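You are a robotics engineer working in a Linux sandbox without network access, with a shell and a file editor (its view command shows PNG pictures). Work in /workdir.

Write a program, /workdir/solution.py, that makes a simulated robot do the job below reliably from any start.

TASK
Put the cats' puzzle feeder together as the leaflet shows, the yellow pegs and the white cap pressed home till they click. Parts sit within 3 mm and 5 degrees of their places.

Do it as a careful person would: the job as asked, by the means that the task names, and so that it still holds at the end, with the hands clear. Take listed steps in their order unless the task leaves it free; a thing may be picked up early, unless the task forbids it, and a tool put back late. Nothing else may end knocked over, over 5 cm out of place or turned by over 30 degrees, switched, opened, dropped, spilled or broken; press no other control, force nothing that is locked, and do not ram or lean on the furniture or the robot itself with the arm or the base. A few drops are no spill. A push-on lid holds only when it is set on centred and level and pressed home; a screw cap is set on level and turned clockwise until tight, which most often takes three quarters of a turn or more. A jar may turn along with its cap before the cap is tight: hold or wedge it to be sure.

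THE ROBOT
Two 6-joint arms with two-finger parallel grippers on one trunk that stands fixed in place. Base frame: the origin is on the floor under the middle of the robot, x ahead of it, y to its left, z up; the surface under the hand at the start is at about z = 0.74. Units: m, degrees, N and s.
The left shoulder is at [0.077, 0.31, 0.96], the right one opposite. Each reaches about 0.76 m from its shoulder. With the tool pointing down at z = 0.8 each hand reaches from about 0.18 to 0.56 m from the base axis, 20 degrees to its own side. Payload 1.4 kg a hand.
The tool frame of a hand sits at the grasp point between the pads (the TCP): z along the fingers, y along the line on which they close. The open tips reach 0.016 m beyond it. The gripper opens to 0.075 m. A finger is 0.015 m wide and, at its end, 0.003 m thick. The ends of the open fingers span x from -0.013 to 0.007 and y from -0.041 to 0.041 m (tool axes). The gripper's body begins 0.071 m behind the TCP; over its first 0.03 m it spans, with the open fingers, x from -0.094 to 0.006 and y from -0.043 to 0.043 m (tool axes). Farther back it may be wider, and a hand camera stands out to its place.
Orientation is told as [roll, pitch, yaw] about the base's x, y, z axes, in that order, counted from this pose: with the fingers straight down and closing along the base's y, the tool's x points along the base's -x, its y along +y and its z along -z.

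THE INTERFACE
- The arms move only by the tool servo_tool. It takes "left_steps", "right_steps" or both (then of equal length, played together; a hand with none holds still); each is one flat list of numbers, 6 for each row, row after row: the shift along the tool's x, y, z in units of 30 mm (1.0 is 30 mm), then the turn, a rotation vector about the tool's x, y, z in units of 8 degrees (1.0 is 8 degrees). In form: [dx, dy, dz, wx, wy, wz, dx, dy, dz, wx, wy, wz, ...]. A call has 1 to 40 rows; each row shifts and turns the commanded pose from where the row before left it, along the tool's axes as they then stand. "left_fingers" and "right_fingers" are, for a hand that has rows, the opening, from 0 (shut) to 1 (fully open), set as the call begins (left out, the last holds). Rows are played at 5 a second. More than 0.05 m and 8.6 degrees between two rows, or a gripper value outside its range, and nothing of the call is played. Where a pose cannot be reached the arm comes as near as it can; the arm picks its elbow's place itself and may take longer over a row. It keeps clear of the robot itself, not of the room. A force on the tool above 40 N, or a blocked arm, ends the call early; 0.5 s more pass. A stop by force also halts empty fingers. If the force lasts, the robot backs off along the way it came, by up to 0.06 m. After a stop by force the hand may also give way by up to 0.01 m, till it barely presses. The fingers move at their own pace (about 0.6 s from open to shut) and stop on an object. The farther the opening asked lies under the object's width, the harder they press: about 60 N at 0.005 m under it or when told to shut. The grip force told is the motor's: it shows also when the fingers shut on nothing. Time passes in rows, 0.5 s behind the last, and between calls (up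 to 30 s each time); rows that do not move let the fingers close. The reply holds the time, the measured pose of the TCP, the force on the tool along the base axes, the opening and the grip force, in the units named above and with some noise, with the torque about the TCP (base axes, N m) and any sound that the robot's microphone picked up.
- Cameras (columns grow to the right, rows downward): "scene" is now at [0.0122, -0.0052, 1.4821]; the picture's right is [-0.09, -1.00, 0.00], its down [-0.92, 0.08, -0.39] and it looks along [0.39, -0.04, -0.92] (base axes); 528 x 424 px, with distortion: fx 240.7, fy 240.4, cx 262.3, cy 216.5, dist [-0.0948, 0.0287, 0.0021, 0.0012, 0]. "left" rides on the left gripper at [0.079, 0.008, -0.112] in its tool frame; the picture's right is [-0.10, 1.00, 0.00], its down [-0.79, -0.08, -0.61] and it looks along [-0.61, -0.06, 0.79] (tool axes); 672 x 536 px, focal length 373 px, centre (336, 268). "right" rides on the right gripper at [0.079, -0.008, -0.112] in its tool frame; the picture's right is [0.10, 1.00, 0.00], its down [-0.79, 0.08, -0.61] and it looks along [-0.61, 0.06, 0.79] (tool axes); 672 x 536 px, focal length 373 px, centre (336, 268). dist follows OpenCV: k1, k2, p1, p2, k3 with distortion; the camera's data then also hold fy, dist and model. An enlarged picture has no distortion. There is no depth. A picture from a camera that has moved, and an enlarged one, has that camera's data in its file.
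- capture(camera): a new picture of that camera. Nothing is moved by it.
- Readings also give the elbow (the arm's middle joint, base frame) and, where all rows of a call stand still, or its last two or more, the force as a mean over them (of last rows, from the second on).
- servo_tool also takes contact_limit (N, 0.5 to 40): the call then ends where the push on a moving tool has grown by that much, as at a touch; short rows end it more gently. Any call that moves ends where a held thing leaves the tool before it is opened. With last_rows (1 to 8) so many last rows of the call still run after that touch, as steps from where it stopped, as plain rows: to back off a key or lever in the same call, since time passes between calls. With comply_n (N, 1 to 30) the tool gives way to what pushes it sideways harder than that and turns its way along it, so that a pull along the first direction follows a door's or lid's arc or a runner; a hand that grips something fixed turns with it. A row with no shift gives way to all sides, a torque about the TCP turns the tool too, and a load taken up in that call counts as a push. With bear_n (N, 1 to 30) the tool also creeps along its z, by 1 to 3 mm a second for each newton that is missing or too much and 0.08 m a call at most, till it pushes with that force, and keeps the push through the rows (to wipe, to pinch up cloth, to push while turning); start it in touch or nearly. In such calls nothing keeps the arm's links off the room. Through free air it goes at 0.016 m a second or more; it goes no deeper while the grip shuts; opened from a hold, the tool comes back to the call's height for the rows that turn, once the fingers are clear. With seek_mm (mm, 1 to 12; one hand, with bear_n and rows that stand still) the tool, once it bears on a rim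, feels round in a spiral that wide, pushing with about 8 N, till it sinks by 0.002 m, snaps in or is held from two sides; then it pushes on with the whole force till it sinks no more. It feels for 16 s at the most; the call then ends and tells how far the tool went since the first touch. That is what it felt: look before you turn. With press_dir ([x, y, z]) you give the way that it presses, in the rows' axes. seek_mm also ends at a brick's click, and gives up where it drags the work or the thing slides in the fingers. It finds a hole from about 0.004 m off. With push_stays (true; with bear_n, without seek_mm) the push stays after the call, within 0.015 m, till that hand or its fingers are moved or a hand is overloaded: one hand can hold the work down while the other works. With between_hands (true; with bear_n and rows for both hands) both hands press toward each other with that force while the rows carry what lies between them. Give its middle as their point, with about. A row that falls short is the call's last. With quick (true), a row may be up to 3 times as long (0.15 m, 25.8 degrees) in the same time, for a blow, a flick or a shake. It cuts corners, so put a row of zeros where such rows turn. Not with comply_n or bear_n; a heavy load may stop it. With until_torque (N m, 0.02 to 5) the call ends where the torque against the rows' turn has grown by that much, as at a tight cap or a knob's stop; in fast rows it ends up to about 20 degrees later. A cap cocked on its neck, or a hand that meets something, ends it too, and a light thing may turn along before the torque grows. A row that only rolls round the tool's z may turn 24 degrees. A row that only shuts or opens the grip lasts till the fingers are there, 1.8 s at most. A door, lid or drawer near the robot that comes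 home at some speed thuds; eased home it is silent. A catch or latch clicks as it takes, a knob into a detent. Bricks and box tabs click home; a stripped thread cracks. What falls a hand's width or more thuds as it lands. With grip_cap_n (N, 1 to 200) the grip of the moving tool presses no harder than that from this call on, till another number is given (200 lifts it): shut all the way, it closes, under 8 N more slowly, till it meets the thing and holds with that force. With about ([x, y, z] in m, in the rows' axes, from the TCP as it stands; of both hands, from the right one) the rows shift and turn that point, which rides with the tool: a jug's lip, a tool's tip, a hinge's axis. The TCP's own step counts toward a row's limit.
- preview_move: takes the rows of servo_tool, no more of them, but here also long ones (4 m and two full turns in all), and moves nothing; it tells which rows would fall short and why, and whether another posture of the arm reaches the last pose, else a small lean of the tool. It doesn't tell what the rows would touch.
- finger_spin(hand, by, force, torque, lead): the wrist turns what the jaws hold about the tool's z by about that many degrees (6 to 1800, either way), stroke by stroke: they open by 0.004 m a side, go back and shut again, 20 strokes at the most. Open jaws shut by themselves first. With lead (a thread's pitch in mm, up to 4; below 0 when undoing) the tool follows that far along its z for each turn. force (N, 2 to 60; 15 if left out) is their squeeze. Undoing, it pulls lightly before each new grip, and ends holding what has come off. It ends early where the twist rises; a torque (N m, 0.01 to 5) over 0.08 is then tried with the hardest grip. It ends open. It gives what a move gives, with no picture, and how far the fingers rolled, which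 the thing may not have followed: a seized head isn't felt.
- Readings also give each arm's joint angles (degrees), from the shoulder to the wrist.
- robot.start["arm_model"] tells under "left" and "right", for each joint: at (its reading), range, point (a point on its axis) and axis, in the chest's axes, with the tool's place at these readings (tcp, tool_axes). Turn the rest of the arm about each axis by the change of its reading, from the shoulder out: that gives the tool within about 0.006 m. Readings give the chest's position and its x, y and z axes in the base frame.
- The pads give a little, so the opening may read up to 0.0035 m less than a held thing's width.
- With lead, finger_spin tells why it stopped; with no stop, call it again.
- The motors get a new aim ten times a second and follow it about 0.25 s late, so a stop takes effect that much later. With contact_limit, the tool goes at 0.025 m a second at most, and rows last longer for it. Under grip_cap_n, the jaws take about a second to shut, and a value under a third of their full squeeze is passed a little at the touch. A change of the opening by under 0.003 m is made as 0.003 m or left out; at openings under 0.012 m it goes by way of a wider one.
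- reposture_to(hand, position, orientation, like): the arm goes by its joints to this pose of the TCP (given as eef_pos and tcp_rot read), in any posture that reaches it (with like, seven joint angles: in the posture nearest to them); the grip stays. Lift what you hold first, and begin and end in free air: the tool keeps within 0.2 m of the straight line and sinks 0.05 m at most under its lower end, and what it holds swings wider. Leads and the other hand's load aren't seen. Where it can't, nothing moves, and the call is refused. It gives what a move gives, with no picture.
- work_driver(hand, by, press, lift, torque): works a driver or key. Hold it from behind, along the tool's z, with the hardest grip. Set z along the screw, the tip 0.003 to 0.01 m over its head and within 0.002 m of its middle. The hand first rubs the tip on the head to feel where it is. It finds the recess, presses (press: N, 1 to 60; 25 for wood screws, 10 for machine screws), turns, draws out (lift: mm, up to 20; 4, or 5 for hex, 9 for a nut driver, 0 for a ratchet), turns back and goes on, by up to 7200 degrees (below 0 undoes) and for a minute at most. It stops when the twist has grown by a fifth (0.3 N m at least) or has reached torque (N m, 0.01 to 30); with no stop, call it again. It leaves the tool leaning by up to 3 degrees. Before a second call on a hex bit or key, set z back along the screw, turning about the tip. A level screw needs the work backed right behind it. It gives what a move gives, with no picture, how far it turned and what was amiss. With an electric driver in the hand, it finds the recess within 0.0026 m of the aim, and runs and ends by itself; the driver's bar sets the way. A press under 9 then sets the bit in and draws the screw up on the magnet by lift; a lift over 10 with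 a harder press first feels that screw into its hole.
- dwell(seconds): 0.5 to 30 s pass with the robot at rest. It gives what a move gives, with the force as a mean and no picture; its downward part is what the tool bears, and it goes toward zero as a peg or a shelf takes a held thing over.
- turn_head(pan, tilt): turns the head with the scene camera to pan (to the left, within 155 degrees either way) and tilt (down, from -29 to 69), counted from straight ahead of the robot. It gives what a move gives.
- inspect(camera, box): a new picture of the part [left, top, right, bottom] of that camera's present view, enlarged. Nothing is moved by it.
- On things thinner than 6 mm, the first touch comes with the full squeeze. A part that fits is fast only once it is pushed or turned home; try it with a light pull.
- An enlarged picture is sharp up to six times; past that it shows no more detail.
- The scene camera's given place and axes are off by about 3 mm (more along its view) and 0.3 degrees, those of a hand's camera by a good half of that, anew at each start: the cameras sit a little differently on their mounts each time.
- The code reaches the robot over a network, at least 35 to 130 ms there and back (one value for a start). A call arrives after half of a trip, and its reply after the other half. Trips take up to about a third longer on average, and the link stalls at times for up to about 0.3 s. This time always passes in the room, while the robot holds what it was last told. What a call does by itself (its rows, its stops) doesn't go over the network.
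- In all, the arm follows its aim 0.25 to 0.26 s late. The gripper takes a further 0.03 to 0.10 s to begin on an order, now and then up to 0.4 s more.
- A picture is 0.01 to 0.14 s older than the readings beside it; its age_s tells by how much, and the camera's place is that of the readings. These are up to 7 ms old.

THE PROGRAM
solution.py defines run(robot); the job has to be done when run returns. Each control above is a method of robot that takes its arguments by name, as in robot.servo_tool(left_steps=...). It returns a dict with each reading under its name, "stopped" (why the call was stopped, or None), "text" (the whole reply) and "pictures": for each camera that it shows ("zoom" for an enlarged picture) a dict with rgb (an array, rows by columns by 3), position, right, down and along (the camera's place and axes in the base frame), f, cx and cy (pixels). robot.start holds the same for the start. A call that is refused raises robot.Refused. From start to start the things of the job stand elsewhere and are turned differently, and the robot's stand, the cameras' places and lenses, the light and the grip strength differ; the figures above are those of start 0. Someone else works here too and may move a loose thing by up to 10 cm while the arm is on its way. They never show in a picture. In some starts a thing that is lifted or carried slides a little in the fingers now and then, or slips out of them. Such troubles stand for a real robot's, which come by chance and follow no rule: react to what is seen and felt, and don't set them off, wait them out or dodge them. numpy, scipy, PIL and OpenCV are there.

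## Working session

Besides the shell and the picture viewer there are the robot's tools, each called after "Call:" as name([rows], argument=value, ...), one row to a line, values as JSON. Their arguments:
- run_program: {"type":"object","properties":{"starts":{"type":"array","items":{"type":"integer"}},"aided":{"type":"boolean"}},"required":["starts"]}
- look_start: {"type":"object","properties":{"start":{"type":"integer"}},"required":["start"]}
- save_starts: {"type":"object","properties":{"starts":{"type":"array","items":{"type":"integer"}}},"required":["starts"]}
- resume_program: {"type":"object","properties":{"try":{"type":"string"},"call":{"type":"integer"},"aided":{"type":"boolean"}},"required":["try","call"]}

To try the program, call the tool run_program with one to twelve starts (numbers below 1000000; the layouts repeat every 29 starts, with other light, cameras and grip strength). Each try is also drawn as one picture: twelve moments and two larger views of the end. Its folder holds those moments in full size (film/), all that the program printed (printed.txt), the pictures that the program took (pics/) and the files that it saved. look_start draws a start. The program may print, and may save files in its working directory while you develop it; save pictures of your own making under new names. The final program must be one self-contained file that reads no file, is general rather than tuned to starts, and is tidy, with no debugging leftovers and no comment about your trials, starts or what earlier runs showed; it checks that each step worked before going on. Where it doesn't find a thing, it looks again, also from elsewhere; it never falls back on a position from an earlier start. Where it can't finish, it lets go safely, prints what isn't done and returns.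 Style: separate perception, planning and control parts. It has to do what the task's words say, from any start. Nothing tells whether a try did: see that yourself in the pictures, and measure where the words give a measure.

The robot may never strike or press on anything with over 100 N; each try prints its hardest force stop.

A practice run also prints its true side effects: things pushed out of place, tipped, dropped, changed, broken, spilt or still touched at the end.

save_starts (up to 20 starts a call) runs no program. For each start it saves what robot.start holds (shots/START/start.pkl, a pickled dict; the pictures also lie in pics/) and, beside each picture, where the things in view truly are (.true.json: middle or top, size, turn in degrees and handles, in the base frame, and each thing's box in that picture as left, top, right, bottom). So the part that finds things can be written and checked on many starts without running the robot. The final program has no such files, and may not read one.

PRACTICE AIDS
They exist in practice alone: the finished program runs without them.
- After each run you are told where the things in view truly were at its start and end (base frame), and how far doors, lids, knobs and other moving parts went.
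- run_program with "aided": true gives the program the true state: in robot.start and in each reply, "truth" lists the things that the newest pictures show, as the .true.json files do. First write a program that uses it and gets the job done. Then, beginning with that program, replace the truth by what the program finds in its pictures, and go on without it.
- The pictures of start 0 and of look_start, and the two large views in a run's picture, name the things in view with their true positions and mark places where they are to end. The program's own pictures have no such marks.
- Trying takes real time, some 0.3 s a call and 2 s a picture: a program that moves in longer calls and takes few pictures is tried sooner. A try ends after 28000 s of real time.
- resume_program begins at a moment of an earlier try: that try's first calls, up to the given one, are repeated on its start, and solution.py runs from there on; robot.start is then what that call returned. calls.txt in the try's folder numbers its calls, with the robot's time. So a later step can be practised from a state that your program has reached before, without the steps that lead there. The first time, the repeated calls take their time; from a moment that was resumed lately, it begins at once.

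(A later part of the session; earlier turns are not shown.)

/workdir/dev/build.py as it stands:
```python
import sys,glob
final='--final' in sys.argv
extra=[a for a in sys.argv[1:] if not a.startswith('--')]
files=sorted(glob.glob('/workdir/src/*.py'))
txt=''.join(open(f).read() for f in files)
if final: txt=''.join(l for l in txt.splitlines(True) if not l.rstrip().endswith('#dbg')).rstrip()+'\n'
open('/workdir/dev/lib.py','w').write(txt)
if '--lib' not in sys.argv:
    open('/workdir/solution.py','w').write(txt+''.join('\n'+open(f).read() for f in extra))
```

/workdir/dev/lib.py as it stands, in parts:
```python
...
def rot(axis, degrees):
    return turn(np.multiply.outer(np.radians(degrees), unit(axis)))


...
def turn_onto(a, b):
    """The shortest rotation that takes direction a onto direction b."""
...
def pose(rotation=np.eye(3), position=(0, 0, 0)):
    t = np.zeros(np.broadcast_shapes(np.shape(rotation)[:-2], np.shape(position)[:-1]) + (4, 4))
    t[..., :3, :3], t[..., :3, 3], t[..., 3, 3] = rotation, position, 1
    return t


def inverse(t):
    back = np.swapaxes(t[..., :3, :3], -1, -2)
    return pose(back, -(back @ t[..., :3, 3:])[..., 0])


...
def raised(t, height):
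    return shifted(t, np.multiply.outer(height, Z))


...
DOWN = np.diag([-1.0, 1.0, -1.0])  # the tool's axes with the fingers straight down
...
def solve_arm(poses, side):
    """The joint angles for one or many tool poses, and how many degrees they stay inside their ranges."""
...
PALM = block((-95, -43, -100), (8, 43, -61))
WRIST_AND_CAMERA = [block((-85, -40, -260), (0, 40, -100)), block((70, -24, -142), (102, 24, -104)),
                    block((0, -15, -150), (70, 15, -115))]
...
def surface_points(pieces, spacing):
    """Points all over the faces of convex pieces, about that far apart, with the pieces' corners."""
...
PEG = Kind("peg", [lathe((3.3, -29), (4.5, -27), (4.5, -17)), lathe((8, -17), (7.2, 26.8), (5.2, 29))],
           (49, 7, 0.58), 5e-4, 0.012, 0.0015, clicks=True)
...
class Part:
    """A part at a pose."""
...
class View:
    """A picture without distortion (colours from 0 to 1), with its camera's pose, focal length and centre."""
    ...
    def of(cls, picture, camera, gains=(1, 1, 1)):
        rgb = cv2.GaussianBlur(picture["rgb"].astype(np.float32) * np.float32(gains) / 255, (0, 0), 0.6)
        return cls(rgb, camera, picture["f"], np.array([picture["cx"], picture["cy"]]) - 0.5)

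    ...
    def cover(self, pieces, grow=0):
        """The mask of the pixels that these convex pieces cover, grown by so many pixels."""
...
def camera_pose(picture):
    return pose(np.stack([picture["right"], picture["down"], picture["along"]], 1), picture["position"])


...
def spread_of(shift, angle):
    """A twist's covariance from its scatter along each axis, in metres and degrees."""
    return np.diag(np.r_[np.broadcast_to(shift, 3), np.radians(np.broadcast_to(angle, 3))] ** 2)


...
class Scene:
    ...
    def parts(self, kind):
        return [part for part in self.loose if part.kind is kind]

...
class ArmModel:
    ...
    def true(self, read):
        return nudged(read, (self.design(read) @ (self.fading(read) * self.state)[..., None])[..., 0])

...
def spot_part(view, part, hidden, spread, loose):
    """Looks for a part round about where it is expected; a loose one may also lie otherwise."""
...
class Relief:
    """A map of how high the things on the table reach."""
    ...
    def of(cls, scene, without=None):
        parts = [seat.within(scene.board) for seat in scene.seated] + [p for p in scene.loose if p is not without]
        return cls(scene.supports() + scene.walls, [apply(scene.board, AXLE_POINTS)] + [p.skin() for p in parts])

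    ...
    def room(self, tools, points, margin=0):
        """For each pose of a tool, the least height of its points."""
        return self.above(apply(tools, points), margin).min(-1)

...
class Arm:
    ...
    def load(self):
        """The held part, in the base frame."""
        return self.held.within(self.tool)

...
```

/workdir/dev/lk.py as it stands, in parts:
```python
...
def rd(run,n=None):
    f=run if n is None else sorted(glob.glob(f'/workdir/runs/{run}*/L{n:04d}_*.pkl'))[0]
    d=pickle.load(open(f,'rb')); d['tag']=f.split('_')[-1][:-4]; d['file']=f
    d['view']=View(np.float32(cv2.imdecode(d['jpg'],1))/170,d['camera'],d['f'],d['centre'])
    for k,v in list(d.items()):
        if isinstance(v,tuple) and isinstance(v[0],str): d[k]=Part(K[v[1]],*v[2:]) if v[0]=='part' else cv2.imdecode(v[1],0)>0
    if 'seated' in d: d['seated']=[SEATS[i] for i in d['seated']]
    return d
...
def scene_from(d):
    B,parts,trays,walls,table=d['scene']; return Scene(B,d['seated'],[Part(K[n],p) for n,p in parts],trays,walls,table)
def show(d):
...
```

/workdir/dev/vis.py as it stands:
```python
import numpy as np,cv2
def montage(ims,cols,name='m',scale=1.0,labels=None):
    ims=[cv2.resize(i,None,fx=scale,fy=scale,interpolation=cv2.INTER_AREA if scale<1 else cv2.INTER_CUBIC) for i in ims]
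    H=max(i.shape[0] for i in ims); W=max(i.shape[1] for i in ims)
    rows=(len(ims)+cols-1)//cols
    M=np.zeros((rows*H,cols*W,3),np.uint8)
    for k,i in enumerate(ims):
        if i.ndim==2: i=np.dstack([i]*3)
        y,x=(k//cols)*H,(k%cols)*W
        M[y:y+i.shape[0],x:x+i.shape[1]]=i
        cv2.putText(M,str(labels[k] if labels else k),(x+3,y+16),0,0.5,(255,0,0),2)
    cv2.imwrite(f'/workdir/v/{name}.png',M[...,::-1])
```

```bash
cd /workdir; ls runs/020_start9 | grep -v pkl; ls runs/020_start9/*.pkl | sed -n '/L049/,/L053/p' | xargs -n1 basename; sed -n '/^507 PICK/,/^525 /p' runs/020_start9/log.txt | cut -c1-200; python3 dev/build.py --lib >/dev/null; cd dev; python3 lk.py 020_start9 507 509 511 525 c=2 s=0.8
```

```text
calls.txt
film
film.png
log.txt
pics
printed.txt
solution.py
L0490_board.pkl
L0493_held.pkl
L0507_survey.pkl
L0509_part.pkl
L0511_check.pkl
L0525_survey.pkl
L0533_survey.pkl
507 PICK peg [667.3 -331.2 750.4] t 99.68 merit -2.23 right r0.60 tilt33 spin60 lean19 m16 (0, 0, -26, 0, 9, 0, 12, 130, 0) w9+8 scoop-7
509   part peg [-1.8 -4.0 -1.4] turn 1.47 score 0.91
511   check peg [-0.8 -1.9 2.5] turn 0.89 score 0.71
512     go r [-2.6 0.9 5.8 | -0.1 -0.3 -0.0] w 16.60
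513     go r [1.1 -1.4 0.5 | 0.0 -0.2 -0.0] w 16.60
513   reached r [1.5 -1.7 -1.4 | -0.2 -0.2 0.1] along 1.94
514 SETBACK the right fingers shut to 0.0000 m instead of 0.0090 m
515   let go z 26.34
525 SURVEY real 964 cpu 83 sim 584 [371.1 -22.4] 120.84 seated 9 loose 4 trays 4
```

View /workdir/v/m.png

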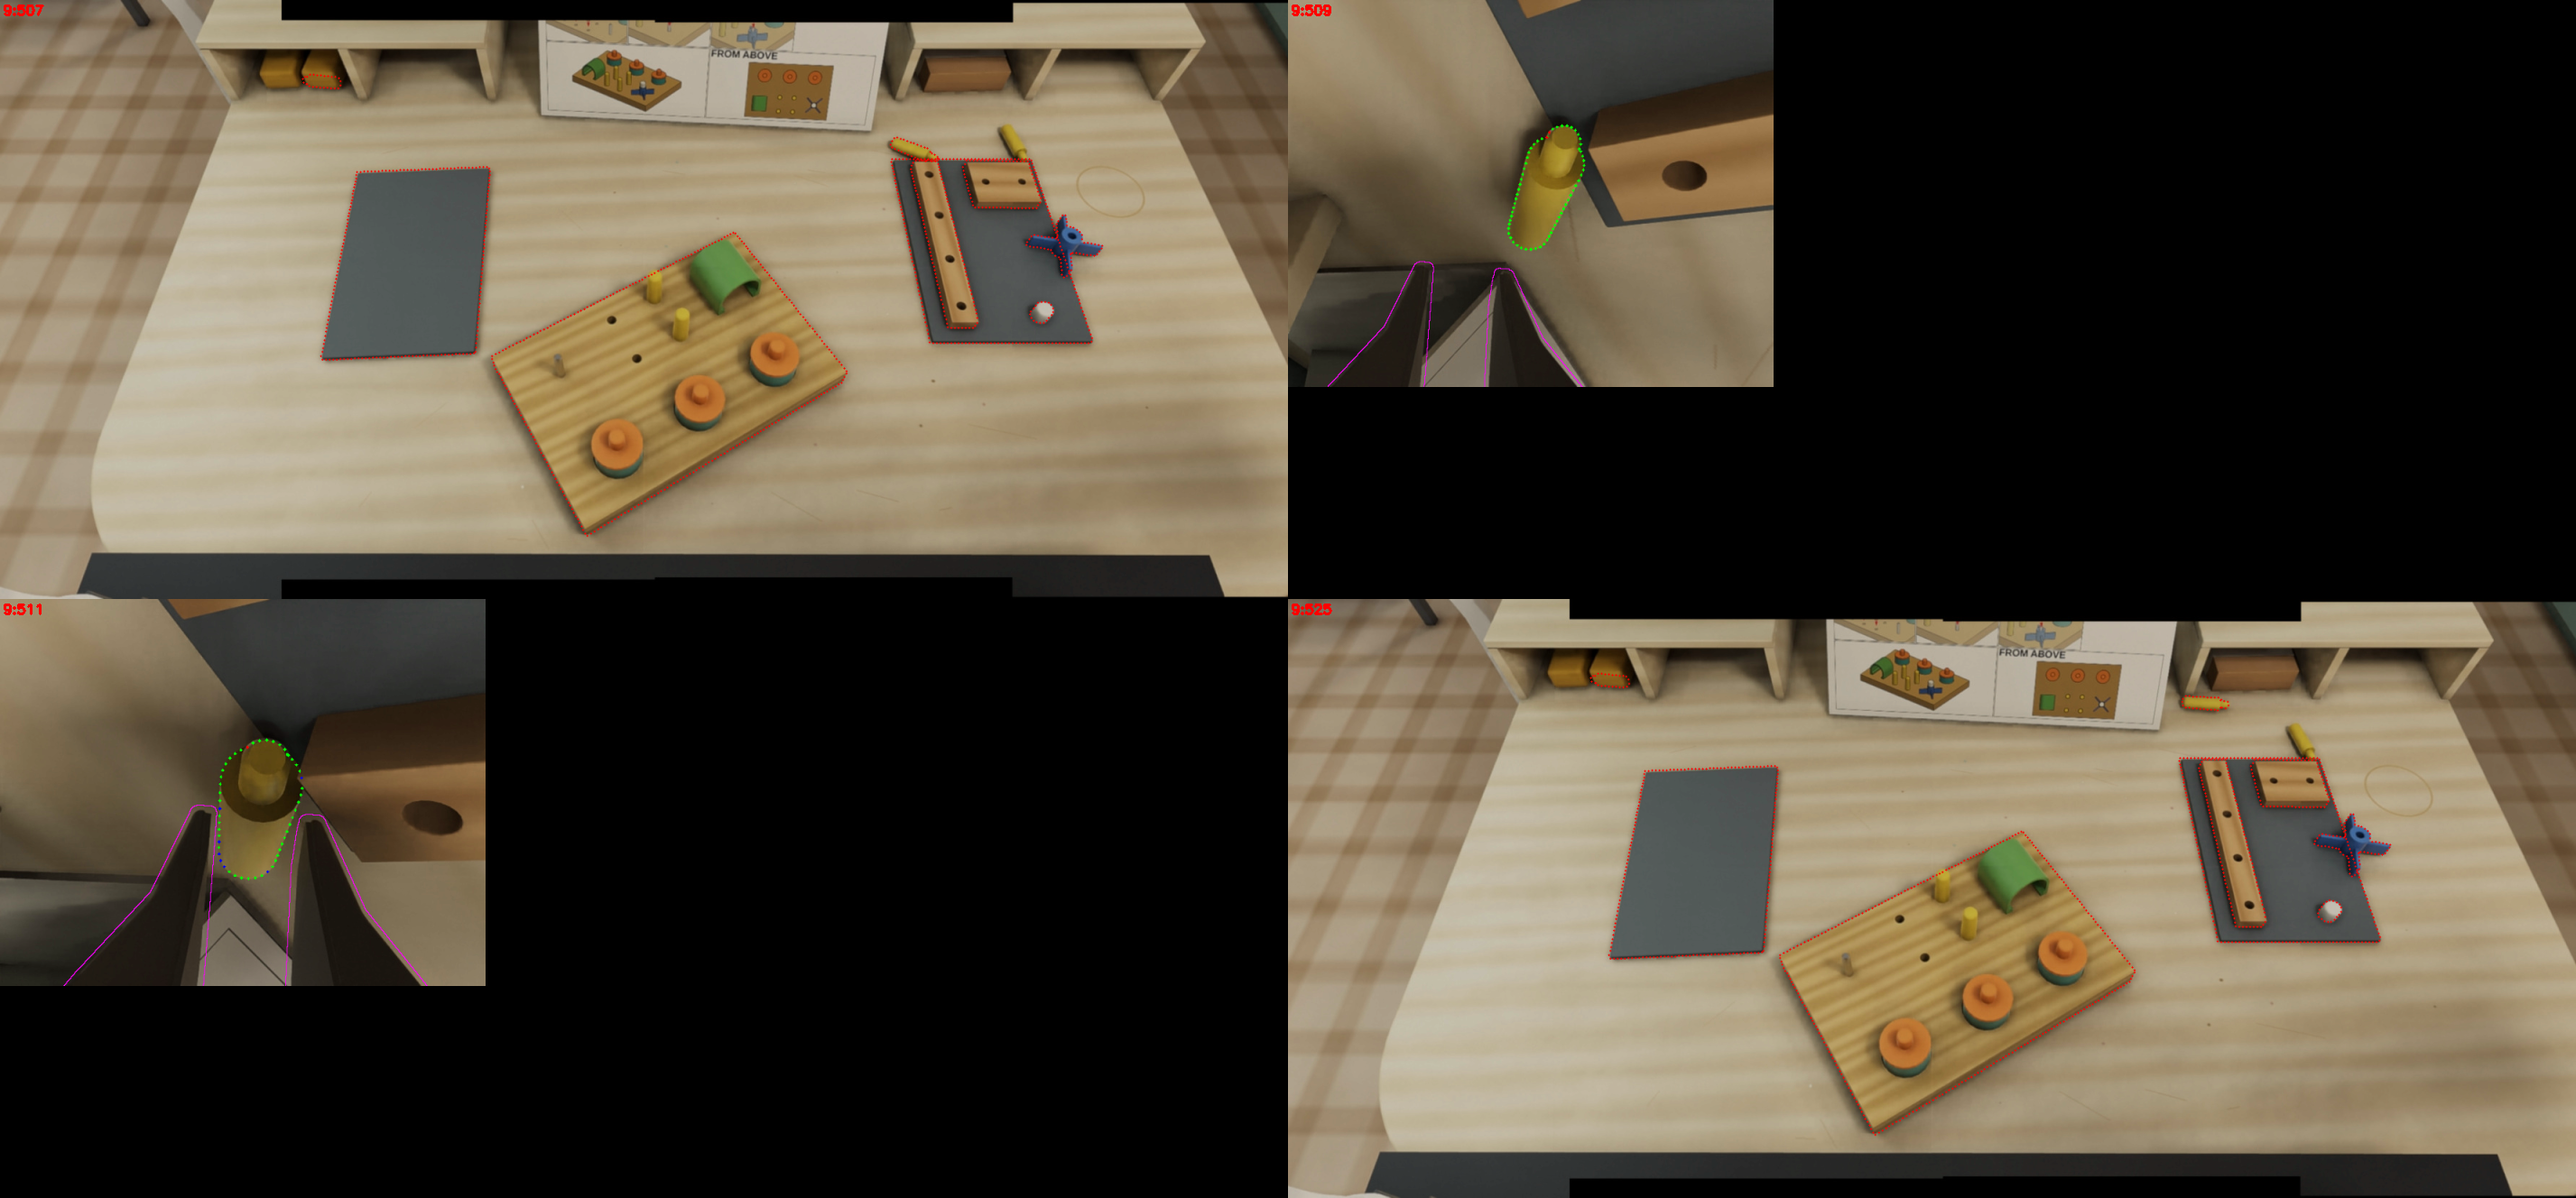

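```bash
cd /workdir; sed -n '/^578 PICK/,/^610 /p' runs/020_start13/log.txt | cut -c1-200; sed -n '/^687 PICK/,/^705 /p' runs/020_start13/log.txt | cut -c1-200; cd dev; python3 - <<'E'
from lk import *
r='020_start13'
d=rd(r,578); im=show(d); print(im.shape)
ims=[im[80:520,1050:1600]]+[show(rd(r,n)) for n in (580,582,595,689,691)]
montage(ims,3,scale=.85)
E
```

```text
578 PICK peg [672.7 -263.9 748.7] t 93.48 merit -4.12 right r0.62 tilt48 spin-75 lean-42 m9 (0, 0, -9, 0, 9, 0, 13, 140, 0) w16+9 scoop4
580   part peg [6.0 4.3 -11.9] turn 4.04 score 0.95
582   check peg [-1.6 1.0 -4.4] turn 1.59 score 0.25
582 SETBACK the peg has moved
583   let go z 23.09
584     go r [6.7 3.3 13.7 | 0.8 -1.6 -0.2] w 41.40
593 SURVEY real 1124 cpu 97 sim 649 [418.3 63.2] -27.20 seated 10 loose 3 trays 4
593 PICK peg [672.7 -263.9 748.7] t 93.25 merit -4.92 right r0.62 tilt48 spin-75 lean-43 m9 (0, 0, -9, 0, 9, 0, 13, 140, 0) w16+9 scoop4
595   part peg [-16.5 5.4 -23.8] turn 174.78 score 0.56
595 PICK peg [656.2 -258.5 750.1] t 82.85 merit -4.99 right r0.60 tilt23 spin-100 lean15 m10 (0, 0, 17, 0, 9, 0, 13, -100, 0) w15+7 scoop8
596     ! ["right hand out of reach, approached as far as the arm can: row 2 (row 2: the arm can't take that pose from this posture; short by 0.013 m and 0.0 degrees)"] None
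596     go r [5.4 -2.2 -25.2 | 0.5 -2.0 -0.0] w 25.40
599   part peg [25.9 20.6 -1.3] turn 8.18 score 0.35
599 SETBACK the right hand doesn't see the peg where it was
600   let go z 67.74
610 SURVEY real 1150 cpu 102 sim 672 [418.3 63.2] -27.20 seated 10 loose 3 trays 4
687 PICK peg [672.7 -263.8 748.7] t 93.60 merit -7.64 right r0.62 tilt48 spin-72 lean-41 m10 (0, 0, 17, 0, 9, 0, 13, 140, 0) w15+7 scoop8
689   part peg [7.4 4.8 -10.0] turn 3.97 score 0.93
691   check peg [3.8 3.7 4.3] turn 2.72 score 0.60
692     go r [-7.7 -4.2 -20.9 | -0.5 2.8 0.2] w 22.40
693     ! ['right hand out of reach, approached as far as the arm can: row 1 (row 1: the arm is stretched; short by 0.006 m and 0.0 degrees)'] None
693     go r [-11.6 -8.5 -4.4 | 0.2 -2.0 -0.1] w 22.40
693   reached r [-11.2 -8.3 -6.4 | -0.1 0.1 -0.1] along 2.95
694 SETBACK the right fingers shut to 0.0000 m instead of 0.0150 m
695   let go z 30.23
705 SURVEY real 1305 cpu 126 sim 794 [418.3 63.2] -27.20 seated 10 loose 3 trays 4
(835, 1787, 3)
```

View /workdir/v/m.png

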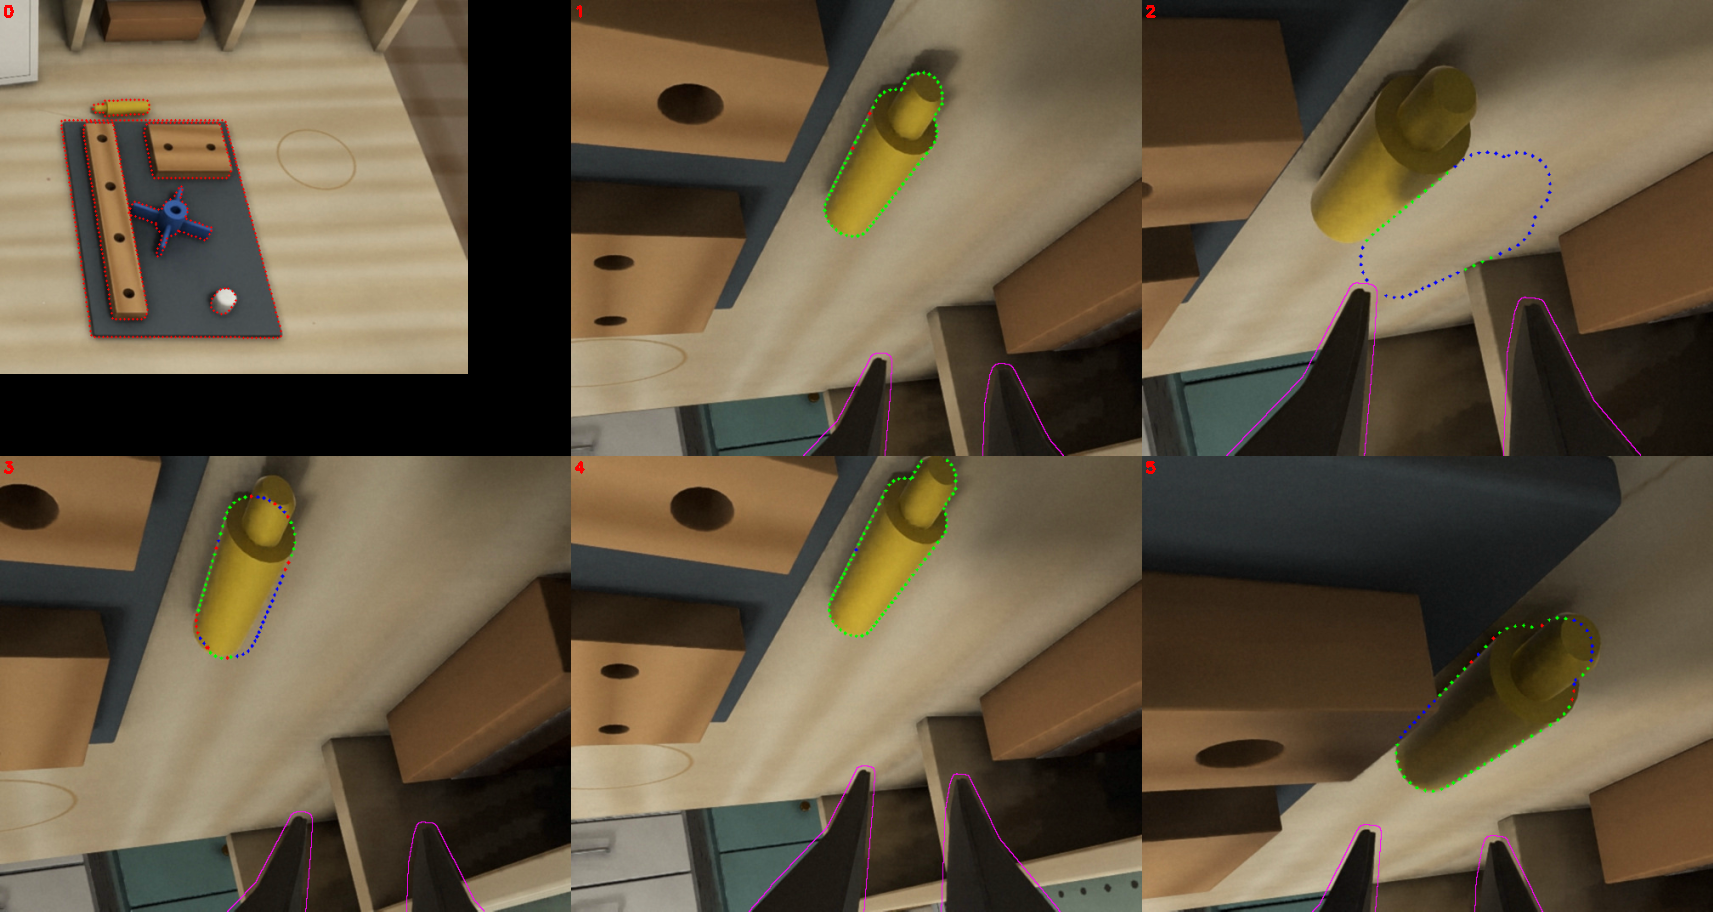

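```bash
cd /workdir/dev; cat > z1.py <<'E'
from lk import *
np.set_printoptions(precision=1,suppress=True,linewidth=200)
r='020_start13'
mount=pose(np.array([[.1,1,0],[-.79,.08,-.61],[-.61,.06,.79]]).T,(.079,-.008,-.112))
U,_,V=np.linalg.svd(mount[:3,:3]); mount[:3,:3]=U@V
sc=scene_from(rd(r,578)); rel=Relief.of(sc,sc.parts(PEG)[0])
for n in (580,582,612,614,689,691):
    d=rd(r,n); v=d['view']; T=v.camera@inverse(mount)
    s=spot_part(v,d['part'],d['hidden'],spread_of(.008,6),False)
    print(n,'tool',T[:3,3]*1000,'q',solve_arm(T,'right')[0],'exp',d['part'].position*1000,'seen',s.position*1000,round(s.score,2),'axis',s.pose[:3,2]*57.3,'cam',v.eye*1000,'room',[round(rel.room(T,surface_points([p],.005))*1000) for p in [PALM]+WRIST_AND_CAMERA])
E
python3 z1.py; sed -n 575,585p ../runs/020_start13/calls.txt | cut -c1-250; cat p1.py
```

```text
580 tool [ 672.5 -245.1  807. ] q [ 12.6  71.4  39.   43.3 -41.8 -73.9] exp [ 672.7 -263.9  748.7] seen [ 679.7 -261.2  735.7] 0.91 axis [  2.2 -57.3  -0. ] cam [ 603.6 -127.7  824.7] room [71, 117, 59, 91]
582 tool [ 666.5 -248.8  758.6] q [ 13.5  78.9  35.3  43.5 -46.7 -77.5] exp [ 678.7 -259.6  736.9] seen [ 667.3 -258.5  720.3] 0.9 axis [  3.7 -57.2  -0.9] cam [ 604.9 -126.5  769.5] room [22, 72, 4, 36]
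612 tool [ 669.3 -246.7  802.9] q [ 12.4  70.6  41.1  42.4 -41.4 -73.7] exp [ 672.6 -263.9  748.7] seen [ 682.6 -261.7  738.6] 0.89 axis [  1.9 -57.3   0.1] cam [ 600.3 -129.5  821.7] room [68, 114, 56, 88]
614 tool [ 667.4 -254.6  762. ] q [ 12.6  78.4  35.1  43.9 -45.3 -76.1] exp [ 681.3 -259.7  739.9] seen [ 658.  -261.8  716.4] 0.9 axis [  3.4 -57.2  -0.7] cam [ 604.9 -133.1  775.5] room [27, 72, 10, 42]
689 tool [ 676.1 -266.6  806.9] q [ 10.2  70.6  40.5  41.3 -40.4 -71.5] exp [ 672.7 -263.8  748.7] seen [ 681.2 -260.7  737.2] 0.94 axis [  1.9 -57.3   0.3] cam [ 607.5 -149.1  825.8] room [71, 104, 60, 92]
691 tool [ 674.9 -271.9  772.9] q [ 10.9  75.1  40.4  38.3 -45.4 -74.3] exp [ 680.  -259.   738.7] seen [ 684.3 -255.   742.9] 0.73 axis [  3.6 -57.2  -1.3] cam [ 613.  -149.8  783.5] room [35, 66, 17, 50]
575 629.6 s inspect
576 629.7 s inspect
577 629.8 s inspect
578 629.8 s inspect
579 639.6 s servo_tool
580 639.7 s inspect
581 640.8 s servo_tool
582 640.8 s inspect
583 642.1 s servo_tool
584 643.6 s servo_tool
585 649.2 s servo_tool
from lib import *
import lib,sys
K={k.name:k for k in KINDS}
def get(s):
    B,parts,trays,walls,table=pickle.load(open('/workdir/dev/scenes.pkl','rb'))[s]
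    return Scene(B,[],[Part(K[n],p) for n,p in parts],trays,walls,table)
def desc(side,T):
    q,m=solve_arm(T,side); return f"{side[0]} tilt{angle_between(T[:3,2],-Z):.0f} spin{q[5]:.0f} lean{q[4]:.0f} m{m:.0f}"
def simulate(sc,models={h:ArmModel(h) for h in SIDE},kinds=KINDS):
    for i in range(3):
        r0=remoteness(sc.board,[])
        if r0<.02: break
        t=time.time(); d=plan_drag(sc,models)
        if not d: print(' no drag',r0); break
        nb=d.motions[-1]@sc.board
        print(f" drag {r0:.3f}->{remoteness(nb,[]):.3f} {desc(d.side,d.tool)} w{d.width} to {nb[:2,3].round(2)} {heading(nb[:3,0]):.0f} merit{d.merit:.2f} {time.time()-t:.1f}s"); sc.board=nb
    n=0
    while (seat:=next_seat(sc)) and n<22:
        n+=1; t=time.time()
        if seat.kind not in kinds:
            sc.seated.append(seat); sc.loose.remove([p for p in sc.loose if p.kind is seat.kind][0]); continue
        pl,pick=choose_pick([Planner(sc,p,seat,models) for p in sc.loose if p.kind is seat.kind],[])
        if not pick:
            print(' NO PICK',seat.kind.name); sc.seated.append(seat); sc.loose.remove([p for p in sc.loose if p.kind is seat.kind][0]); continue
        held=gripped(pick.part,pick.tool,pick.grip); mv=pl.onward(pick.side,held,pick.grip.width)
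        txt=f" {seat.kind.name} r{reach_to(pick.side,pick.part.position):.2f} t{pick.part.tilt:.0f} {pick.merit:.1f} {desc(pick.side,pick.tool)} w{pick.grip.width*1000:.0f}+{(pick.opening-pick.grip.width)*1000:.0f} | {type(mv).__name__} {mv.merit:.1f} "
        if mv: txt+=desc(mv.side,mv.tool)
        if isinstance(mv,Handover) and mv:
            txt+=' / '+desc(mv.taking.side,mv.tool@mv.taking.tool); g=mv.taking.grip
            mv=pl.onward(mv.taking.side,Part(seat.kind,inverse(g.tool)),g.width); txt+=f" | {type(mv).__name__} {mv.merit:.1f} "+desc(mv.side,mv.tool)
        sc.loose.remove(pl.part)
        if isinstance(mv,PutDown) and mv:
            P=mv.tool@held.pose; k=seat.kind
            R=min(resting_turns(k),key=lambda R:turn_apart(k,pose(R),P)); p=Part(k,pose(R,P[:3,3])); p.pose=raised(p.pose,TABLE-p.skin()[:,2].min()); sc.loose.append(p); txt+=f" -> {p.position[:2].round(2)} t{angle_between(P[:3,2],Z):.0f}/{p.tilt:.0f}"
        else: sc.seated.append(seat)
        print(txt,f"{time.time()-t:.1f}s")
if __name__=='__main__':
    for s in map(int,sys.argv[1:]): print(s); simulate(get(s))
```

```bash
cd /workdir; cat dev/y4.py | head -40; cat dev/build.py; python3 - <<'E'
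import json,glob
for f in sorted(glob.glob('/workdir/shots/13/*.true.json')+glob.glob('/workdir/shots/13/pics/*.true.json'))[:3]:
    print(f, [(t.get('name'),t.get('middle')) for t in (lambda j: j if isinstance(j,list) else j.get('things',j.get('truth')))(json.load(open(f))) if 'peg' in str(t.get('name'))])
E
```

```text
def run(robot):
    r=robot.dwell(seconds=0.5)
    side='right'
    def rd(r):
        roll,pitch,yaw=r[side+'_tcp_rot']; return pose(rot(Z, yaw) @ rot(Y, pitch) @ rot(X, roll) @ DOWN, r[side + "_eef_pos"])
    T=rd(r); print(side,T[:3,3],r[side+'_tcp_rot'],r[side+'_force'],r[side+'_joint angles'])
    def pr(tag,r):
        t=twist_between(T,rd(r))
        print(tag,(t[:3]*1000).round(1),np.degrees(t[3:]).round(1),r[side+'_force'],r[side+'_moment'],[l[:90] for l in r['text'].split('\n') if not l.startswith(('left','right','chest','head','time'))])
    def ease(): pr('ease',robot.servo_tool(**{side+'_steps':[*(-T[2,:3]*.12),0,0,0]*3},contact_limit=.5))
    def pic(): robot.inspect(camera=side,box=[230,200,450,380])
    def step(mm,n=1,**k): pr('step',robot.servo_tool(**{side+'_steps':[*(T[2,:3]*mm/30),0,0,0]*n},**k))
    pic()
    step(0,2,right_fingers=.35)
    for i in range(8):
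        r=robot.servo_tool(**{side+'_steps':[*(T[2,:3]*2/30),0,0,0]}); pr('up',r)
        if rd(r)[2,3]-T[2,3]>.0028: break
    step(0,3,right_fingers=0); pic()
    for n in (2,3,4,20):
        r=robot.servo_tool(**{side+'_steps':[0]*6*n},bear_n=30,press_dir=(-T[2,:3]).tolist()); pr('bear',r)
    ease(); pic()
import sys,glob
final='--final' in sys.argv
extra=[a for a in sys.argv[1:] if not a.startswith('--')]
files=sorted(glob.glob('/workdir/src/*.py'))
txt=''.join(open(f).read() for f in files)
if final: txt=''.join(l for l in txt.splitlines(True) if not l.rstrip().endswith('#dbg')).rstrip()+'\n'
open('/workdir/dev/lib.py','w').write(txt)
if '--lib' not in sys.argv:
    open('/workdir/solution.py','w').write(txt+''.join('\n'+open(f).read() for f in extra))
/workdir/shots/13/pics/000_left.true.json [('puzzle peg', None), ('puzzle peg', None), ('puzzle peg', None), ('puzzle peg', None)]
/workdir/shots/13/pics/000_right.true.json [('puzzle peg', None), ('puzzle peg', None), ('puzzle peg', None), ('puzzle peg', None)]
/workdir/shots/13/pics/000_scene.true.json [('puzzle peg', None), ('puzzle peg', None), ('puzzle peg', None), ('puzzle peg', None)]
```

```bash
cd /workdir; cat > dev/y5.py <<'E'
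def run(robot):
    np.set_printoptions(precision=1,suppress=True,linewidth=200)
    side='right'
    peg=Part(PEG,pose(turn_onto(Z,(0.03,-1,0)),(.6727,-.2639,.748)))
    def rd(r):
        roll,pitch,yaw=r[side+'_tcp_rot']; return pose(rot(Z, yaw) @ rot(Y, pitch) @ rot(X, roll) @ DOWN, r[side + "_eef_pos"])
    def look(tag):
        r=robot.capture(camera=side); p=r['pictures'][side]
        v=View.of(p,camera_pose(p))
        best=max((spot_part(v,replace(peg,pose=raised(peg.pose,h)),v.cover([]),spread_of(.015,6),False) for h in (0.02,0,-.02,-.04)),key=lambda s:s.score)
        print(tag,'cam',v.eye*1000,'peg',best.position*1000,round(best.score,2),'age',p.get('age_s'),[k for k in r if 'time' in k] and r.get('time'))
    def pr(tag,r):
        print(tag,rd(r)[:3,3]*1000,r[side+'_joint angles'],r[side+'_force'],r[side+'_moment']); return r
    look('first')
    r=pr('dwell',robot.dwell(seconds=1)); look('after')
    T=rd(r)
    def step(mm,n=1): return pr(f'step{mm*n}',robot.servo_tool(**{side+'_steps':[*(T[2,:3]*mm/30),0,0,0]*n}))
    for mm in (10,10,10,10,10,-10,-10,-10,-10,-10):
        step(mm); look(' ')
E
python3 dev/build.py dev/y5.py; ls runs/020_start13; grep -n "try" runs/020_start13/printed.txt | head
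```

```text
L0002_fingers.pkl
L0005_fingers.pkl
L0024_survey.pkl
L0026_board.pkl
L0028_board.pkl
L0030_board.pkl
L0032_board.pkl
L0035_board.pkl
L0037_board.pkl
L0039_board.pkl
L0041_board.pkl
L0044_board.pkl
L0061_survey.pkl
L0063_part.pkl
L0065_check.pkl
L0070_held.pkl
L0072_held.pkl
L0073_board.pkl
L0075_held.pkl
L0076_board.pkl
L0080_held.pkl
L0081_board.pkl
L0084_held.pkl
L0085_board.pkl
L0088_board.pkl
L0089_check.pkl
L0099_survey.pkl
L0101_part.pkl
L0103_check.pkl
L0108_held.pkl
L0110_held.pkl
L0111_board.pkl
L0113_held.pkl
L0114_board.pkl
L0118_held.pkl
L0119_board.pkl
L0122_held.pkl
L0123_board.pkl
L0126_board.pkl
L0127_check.pkl
L0137_survey.pkl
L0139_part.pkl
L0141_check.pkl
L0146_held.pkl
L0163_survey.pkl
L0165_part.pkl
L0167_check.pkl
L0172_held.pkl
L0174_held.pkl
L0175_board.pkl
L0177_held.pkl
L0178_board.pkl
L0182_held.pkl
L0183_board.pkl
L0186_held.pkl
L0187_board.pkl
L0190_board.pkl
L0191_check.pkl
L0200_survey.pkl
L0202_part.pkl
L0204_check.pkl
L0209_held.pkl
L0213_held.pkl
L0214_board.pkl
L0216_held.pkl
L0217_board.pkl
L0221_held.pkl
L0222_board.pkl
L0225_held.pkl
L0226_board.pkl
L0229_board.pkl
L0230_check.pkl
L0239_survey.pkl
L0241_part.pkl
L0243_check.pkl
L0248_held.pkl
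L0250_held.pkl
L0251_board.pkl
L0253_held.pkl
L0254_board.pkl
L0258_held.pkl
L0259_board.pkl
L0262_held.pkl
L0263_board.pkl
L0266_board.pkl
L0267_check.pkl
L0276_survey.pkl
L0278_part.pkl
L0280_check.pkl
L0285_held.pkl
L0288_held.pkl
L0289_board.pkl
L0291_held.pkl
L0292_board.pkl
L0296_held.pkl
L0297_board.pkl
L0300_held.pkl
L0301_board.pkl
L0304_board.pkl
L0305_check.pkl
L0314_survey.pkl
L0317_part.pkl
L0319_check.pkl
L0325_held.pkl
L0329_held.pkl
L0330_board.pkl
L0332_held.pkl
L0333_board.pkl
L0337_held.pkl
L0338_board.pkl
L0341_held.pkl
L0342_board.pkl
L0345_held.pkl
L0346_board.pkl
L0348_held.pkl
L0349_board.pkl
L0353_held.pkl
L0354_board.pkl
L0357_held.pkl
L0358_board.pkl
L0361_board.pkl
L0362_check.pkl
L0371_survey.pkl
L0373_part.pkl
L0375_check.pkl
L0380_held.pkl
L0385_held.pkl
L0387_part.pkl
L0389_check.pkl
L0397_held.pkl
L0399_held.pkl
L0400_board.pkl
L0402_held.pkl
L0403_board.pkl
L0407_held.pkl
L0408_board.pkl
L0411_held.pkl
L0414_held.pkl
L0415_board.pkl
L0417_held.pkl
L0418_board.pkl
L0422_held.pkl
L0423_board.pkl
L0426_held.pkl
L0440_survey.pkl
L0442_part.pkl
L0444_check.pkl
L0449_held.pkl
L0454_held.pkl
L0456_part.pkl
L0458_check.pkl
L0466_held.pkl
L0470_held.pkl
L0471_board.pkl
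L0473_held.pkl
L0474_board.pkl
L0478_held.pkl
L0479_board.pkl
L0482_held.pkl
L0485_held.pkl
L0486_board.pkl
L0488_held.pkl
L0489_board.pkl
L0493_held.pkl
L0494_board.pkl
L0508_survey.pkl
L0510_part.pkl
L0512_check.pkl
L0519_held.pkl
L0523_held.pkl
L0525_part.pkl
L0527_check.pkl
L0535_held.pkl
L0538_held.pkl
L0539_board.pkl
L0541_held.pkl
L0542_board.pkl
L0546_held.pkl
L0547_board.pkl
L0550_held.pkl
L0555_held.pkl
L0556_board.pkl
L0558_held.pkl
L0559_board.pkl
L0563_held.pkl
L0564_board.pkl
L0578_survey.pkl
L0580_part.pkl
L0582_check.pkl
L0593_survey.pkl
L0595_part.pkl
L0599_part.pkl
L0610_survey.pkl
L0612_part.pkl
L0614_check.pkl
L0625_survey.pkl
L0627_part.pkl
L0629_check.pkl
L0641_survey.pkl
L0643_part.pkl
L0645_part.pkl
L0656_survey.pkl
L0658_part.pkl
L0660_check.pkl
L0671_survey.pkl
L0673_part.pkl
L0675_check.pkl
L0687_survey.pkl
L0689_part.pkl
L0691_check.pkl
L0705_survey.pkl
L0713_survey.pkl
calls.txt
film
film.png
log.txt
pics
printed.txt
solution.py
```

Call:
resume_program(try="020_start13", call=581, aided=true)

```text
start 13: the program ran to its end; ended at 653 s after 23 calls; force stops 0; side effects: pf peg2 is still touched; picture: runs/023_start13/film.png
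truly, at the start (base frame, m): puzzle board middle [0.434, 0.07, 0.773], turned -19.0 degrees; treat cup middle [0.39, 0.264, 0.758], turned -81.0 degrees; cup lid middle [0.273, 0.347, 0.754], turned 131.0 degrees; treat cup middle [0.541, 0.355, 0.764], turned 27.0 degrees; cup lid middle [0.541, 0.451, 0.76], turned -120.0 degrees; treat cup middle [0.613, 0.335, 0.764], turned -90.0 degrees; cup lid middle [0.613, 0.417, 0.76], turned -90.0 degrees; paw tunnel middle [0.617, -0.395, 0.767], turned 163.0 degrees; paddle spinner middle [0.522, -0.286, 0.76], turned -114.0 degrees; puzzle peg middle [0.442, -0.287, 0.753], turned 38.0 degrees; puzzle peg middle [0.671, -0.263, 0.747], turned 2.0 degrees; puzzle peg middle [0.586, -0.208, 0.753], turned -89.0 degrees; puzzle peg middle [0.448, -0.357, 0.753], turned -64.0 degrees; axle cap middle [0.435, -0.32, 0.755], turned 0.0 degrees; cup board middle [0.53, 0.375, 0.743], turned -90.0 degrees; spinner board middle [0.53, -0.285, 0.75], turned -90.0 degrees
truly, at the end (base frame, m): puzzle board middle [0.415, 0.065, 0.773], turned -27.0 degrees; treat cup middle [0.52, 0.073, 0.77], turned -114.0 degrees; cup lid middle [0.44, 0.114, 0.795], turned 30.0 degrees; treat cup middle [0.44, 0.113, 0.77], turned -14.0 degrees; cup lid middle [0.52, 0.073, 0.795], turned -137.0 degrees; treat cup middle [0.36, 0.154, 0.77], turned -115.0 degrees; cup lid middle [0.359, 0.154, 0.795], turned -145.0 degrees; paw tunnel middle [0.304, 0.067, 0.784], turned 153.0 degrees; paddle spinner middle [0.522, -0.286, 0.76], turned -114.0 degrees; puzzle peg middle [0.426, 0.034, 0.783], turned -51.0 degrees; puzzle peg middle [0.671, -0.263, 0.747], turned 2.0 degrees; puzzle peg middle [0.357, 0.011, 0.783], turned -99.0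 degrees; puzzle peg middle [0.403, -0.012, 0.783], turned -40.0 degrees; axle cap middle [0.435, -0.32, 0.755], turned 0.0 degrees; spinner board middle [0.53, -0.285, 0.75], turned -90.0 degrees; kraft card bundle middle [0.85, -0.31, 0.757], turned -88.0 degrees
first cam [ 608.3 -124.6  771.6] peg [ 668.4 -266.9  722.2] 0.88 age 0.032 []
dwell [ 671.6 -251.7  764.3] [13.6, 86.1, 0.0, 19.7, 53.2, 139.0, 80.1] [5.2, 0.2, 0.3] [0.0, 0.04, 0.06]
after cam [ 614.8 -124.8  772.3] peg [ 690.6 -258.9  746.8] 0.64 age 0.053 []
step10 [ 671.5 -251.7  764.3] [13.6, 86.1, 0.0, 19.7, 53.2, 139.0, 80.1] [5.0, 0.7, -0.5] [0.02, 0.04, 0.03]
  cam [ 614.7 -124.8  772.3] peg [ 690.5 -258.9  746.7] 0.63 age 0.056 []
step10 [ 669.1 -252.8  776.1] [13.6, 84.8, 0.0, 19.5, 55.3, 139.0, 80.1] [3.5, 1.4, -2.3] [-0.06, 0.0, -0.01]
  cam [ 612.7 -125.1  784. ] peg [ 692.5 -259.5  746.7] 0.73 age 0.055 []
step10 [ 669.  -252.5  786.3] [13.6, 84.1, 0.0, 18.8, 56.6, 138.9, 80.0] [-3.7, 0.0, 1.4] [0.01, -0.07, 0.0]
  cam [ 613.  -125.3  795.8] peg [ 689.5 -259.2  747.5] 0.85 age 0.035 []
step10 [ 669.5 -252.3  799.7] [13.6, 83.1, 0.0, 17.7, 58.4, 138.9, 80.0] [-3.3, -1.2, 1.0] [0.01, -0.01, 0.0]
  cam [ 612.8 -125.3  808. ] peg [ 687.1 -264.   747.1] 0.84 age 0.047 []
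step10 [ 675.1 -251.6  821.4] [13.5, 81.9, 0.0, 15.9, 59.3, 138.8, 79.9] [-1.9, -0.6, 0.8] [0.01, -0.06, -0.01]
  cam [ 616.6 -124.6  825.6] peg [ 690.2 -265.   759. ] 0.92 age 0.037 []
step-10 [ 664.  -254.   784.8] [13.5, 85.0, 0.0, 16.9, 59.2, 138.9, 80.0] [-1.6, 0.3, -0.2] [-0.04, -0.05, -0.03]
  cam [ 608.5 -126.4  795.2] peg [ 682.8 -262.1  760. ] 0.77 age 0.046 []
step-10 [ 660.1 -254.4  768.9] [13.6, 86.8, 0.0, 16.5, 59.1, 138.9, 80.1] [2.3, -0.2, -4.3] [-0.07, -0.02, -0.05]
  cam [ 605.3 -126.7  781.8] peg [ 664.4 -268.4  731.1] 0.86 age 0.048 []
step-10 [ 660.6 -254.7  762.1] [13.6, 86.5, 0.0, 18.7, 57.0, 138.9, 80.3] [2.9, 1.1, -3.5] [-0.03, 0.05, 0.04]
  cam [ 607.9 -126.1  778.6] peg [ 665.6 -269.3  720.6] 0.89 age 0.024 []
step-10 [ 670.6 -251.4  768.8] [13.6, 86.1, 0.0, 18.7, 54.6, 138.9, 80.3] [2.0, 0.4, -1.1] [-0.04, -0.05, -0.01]
  cam [ 615.5 -123.9  779.4] peg [ 685.4 -259.9  742.2] 0.76 age 0.024 []
step-10 [ 672.3 -252.6  765. ] [13.6, 85.5, 0.0, 21.2, 52.1, 139.4, 80.4] [4.0, 1.5, -0.8] [0.01, -0.01, -0.04]
  cam [ 616.  -124.   771.7] peg [ 691.9 -258.3  747. ] 0.63 age 0.024 []
```

```bash
cd /workdir/dev; ls ../runs/023_start13/pics | head -30 | tr '\n' ' '; python3 - <<'E'
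from vis import *
import glob,cv2
fs=sorted(glob.glob('/workdir/runs/023_start13/pics/*right.png'))
fs=[f for f in fs][-12:]
ims=[cv2.imread(f)[60:460,130:560,::-1].copy() for f in fs]
montage(ims,4,scale=.9,labels=[f.split('/')[-1] for f in fs])
E
```

```text
628_right.json 628_right.png 630_right.json 630_right.png 632_right.json 632_right.png 634_right.json 634_right.png 636_right.json 636_right.png 638_right.json 638_right.png 640_right.json 640_right.png 642_right.json 642_right.png 644_right.json 644_right.png 646_right.json 646_right.png 648_right.json 648_right.png 650_right.json 650_right.png 
```

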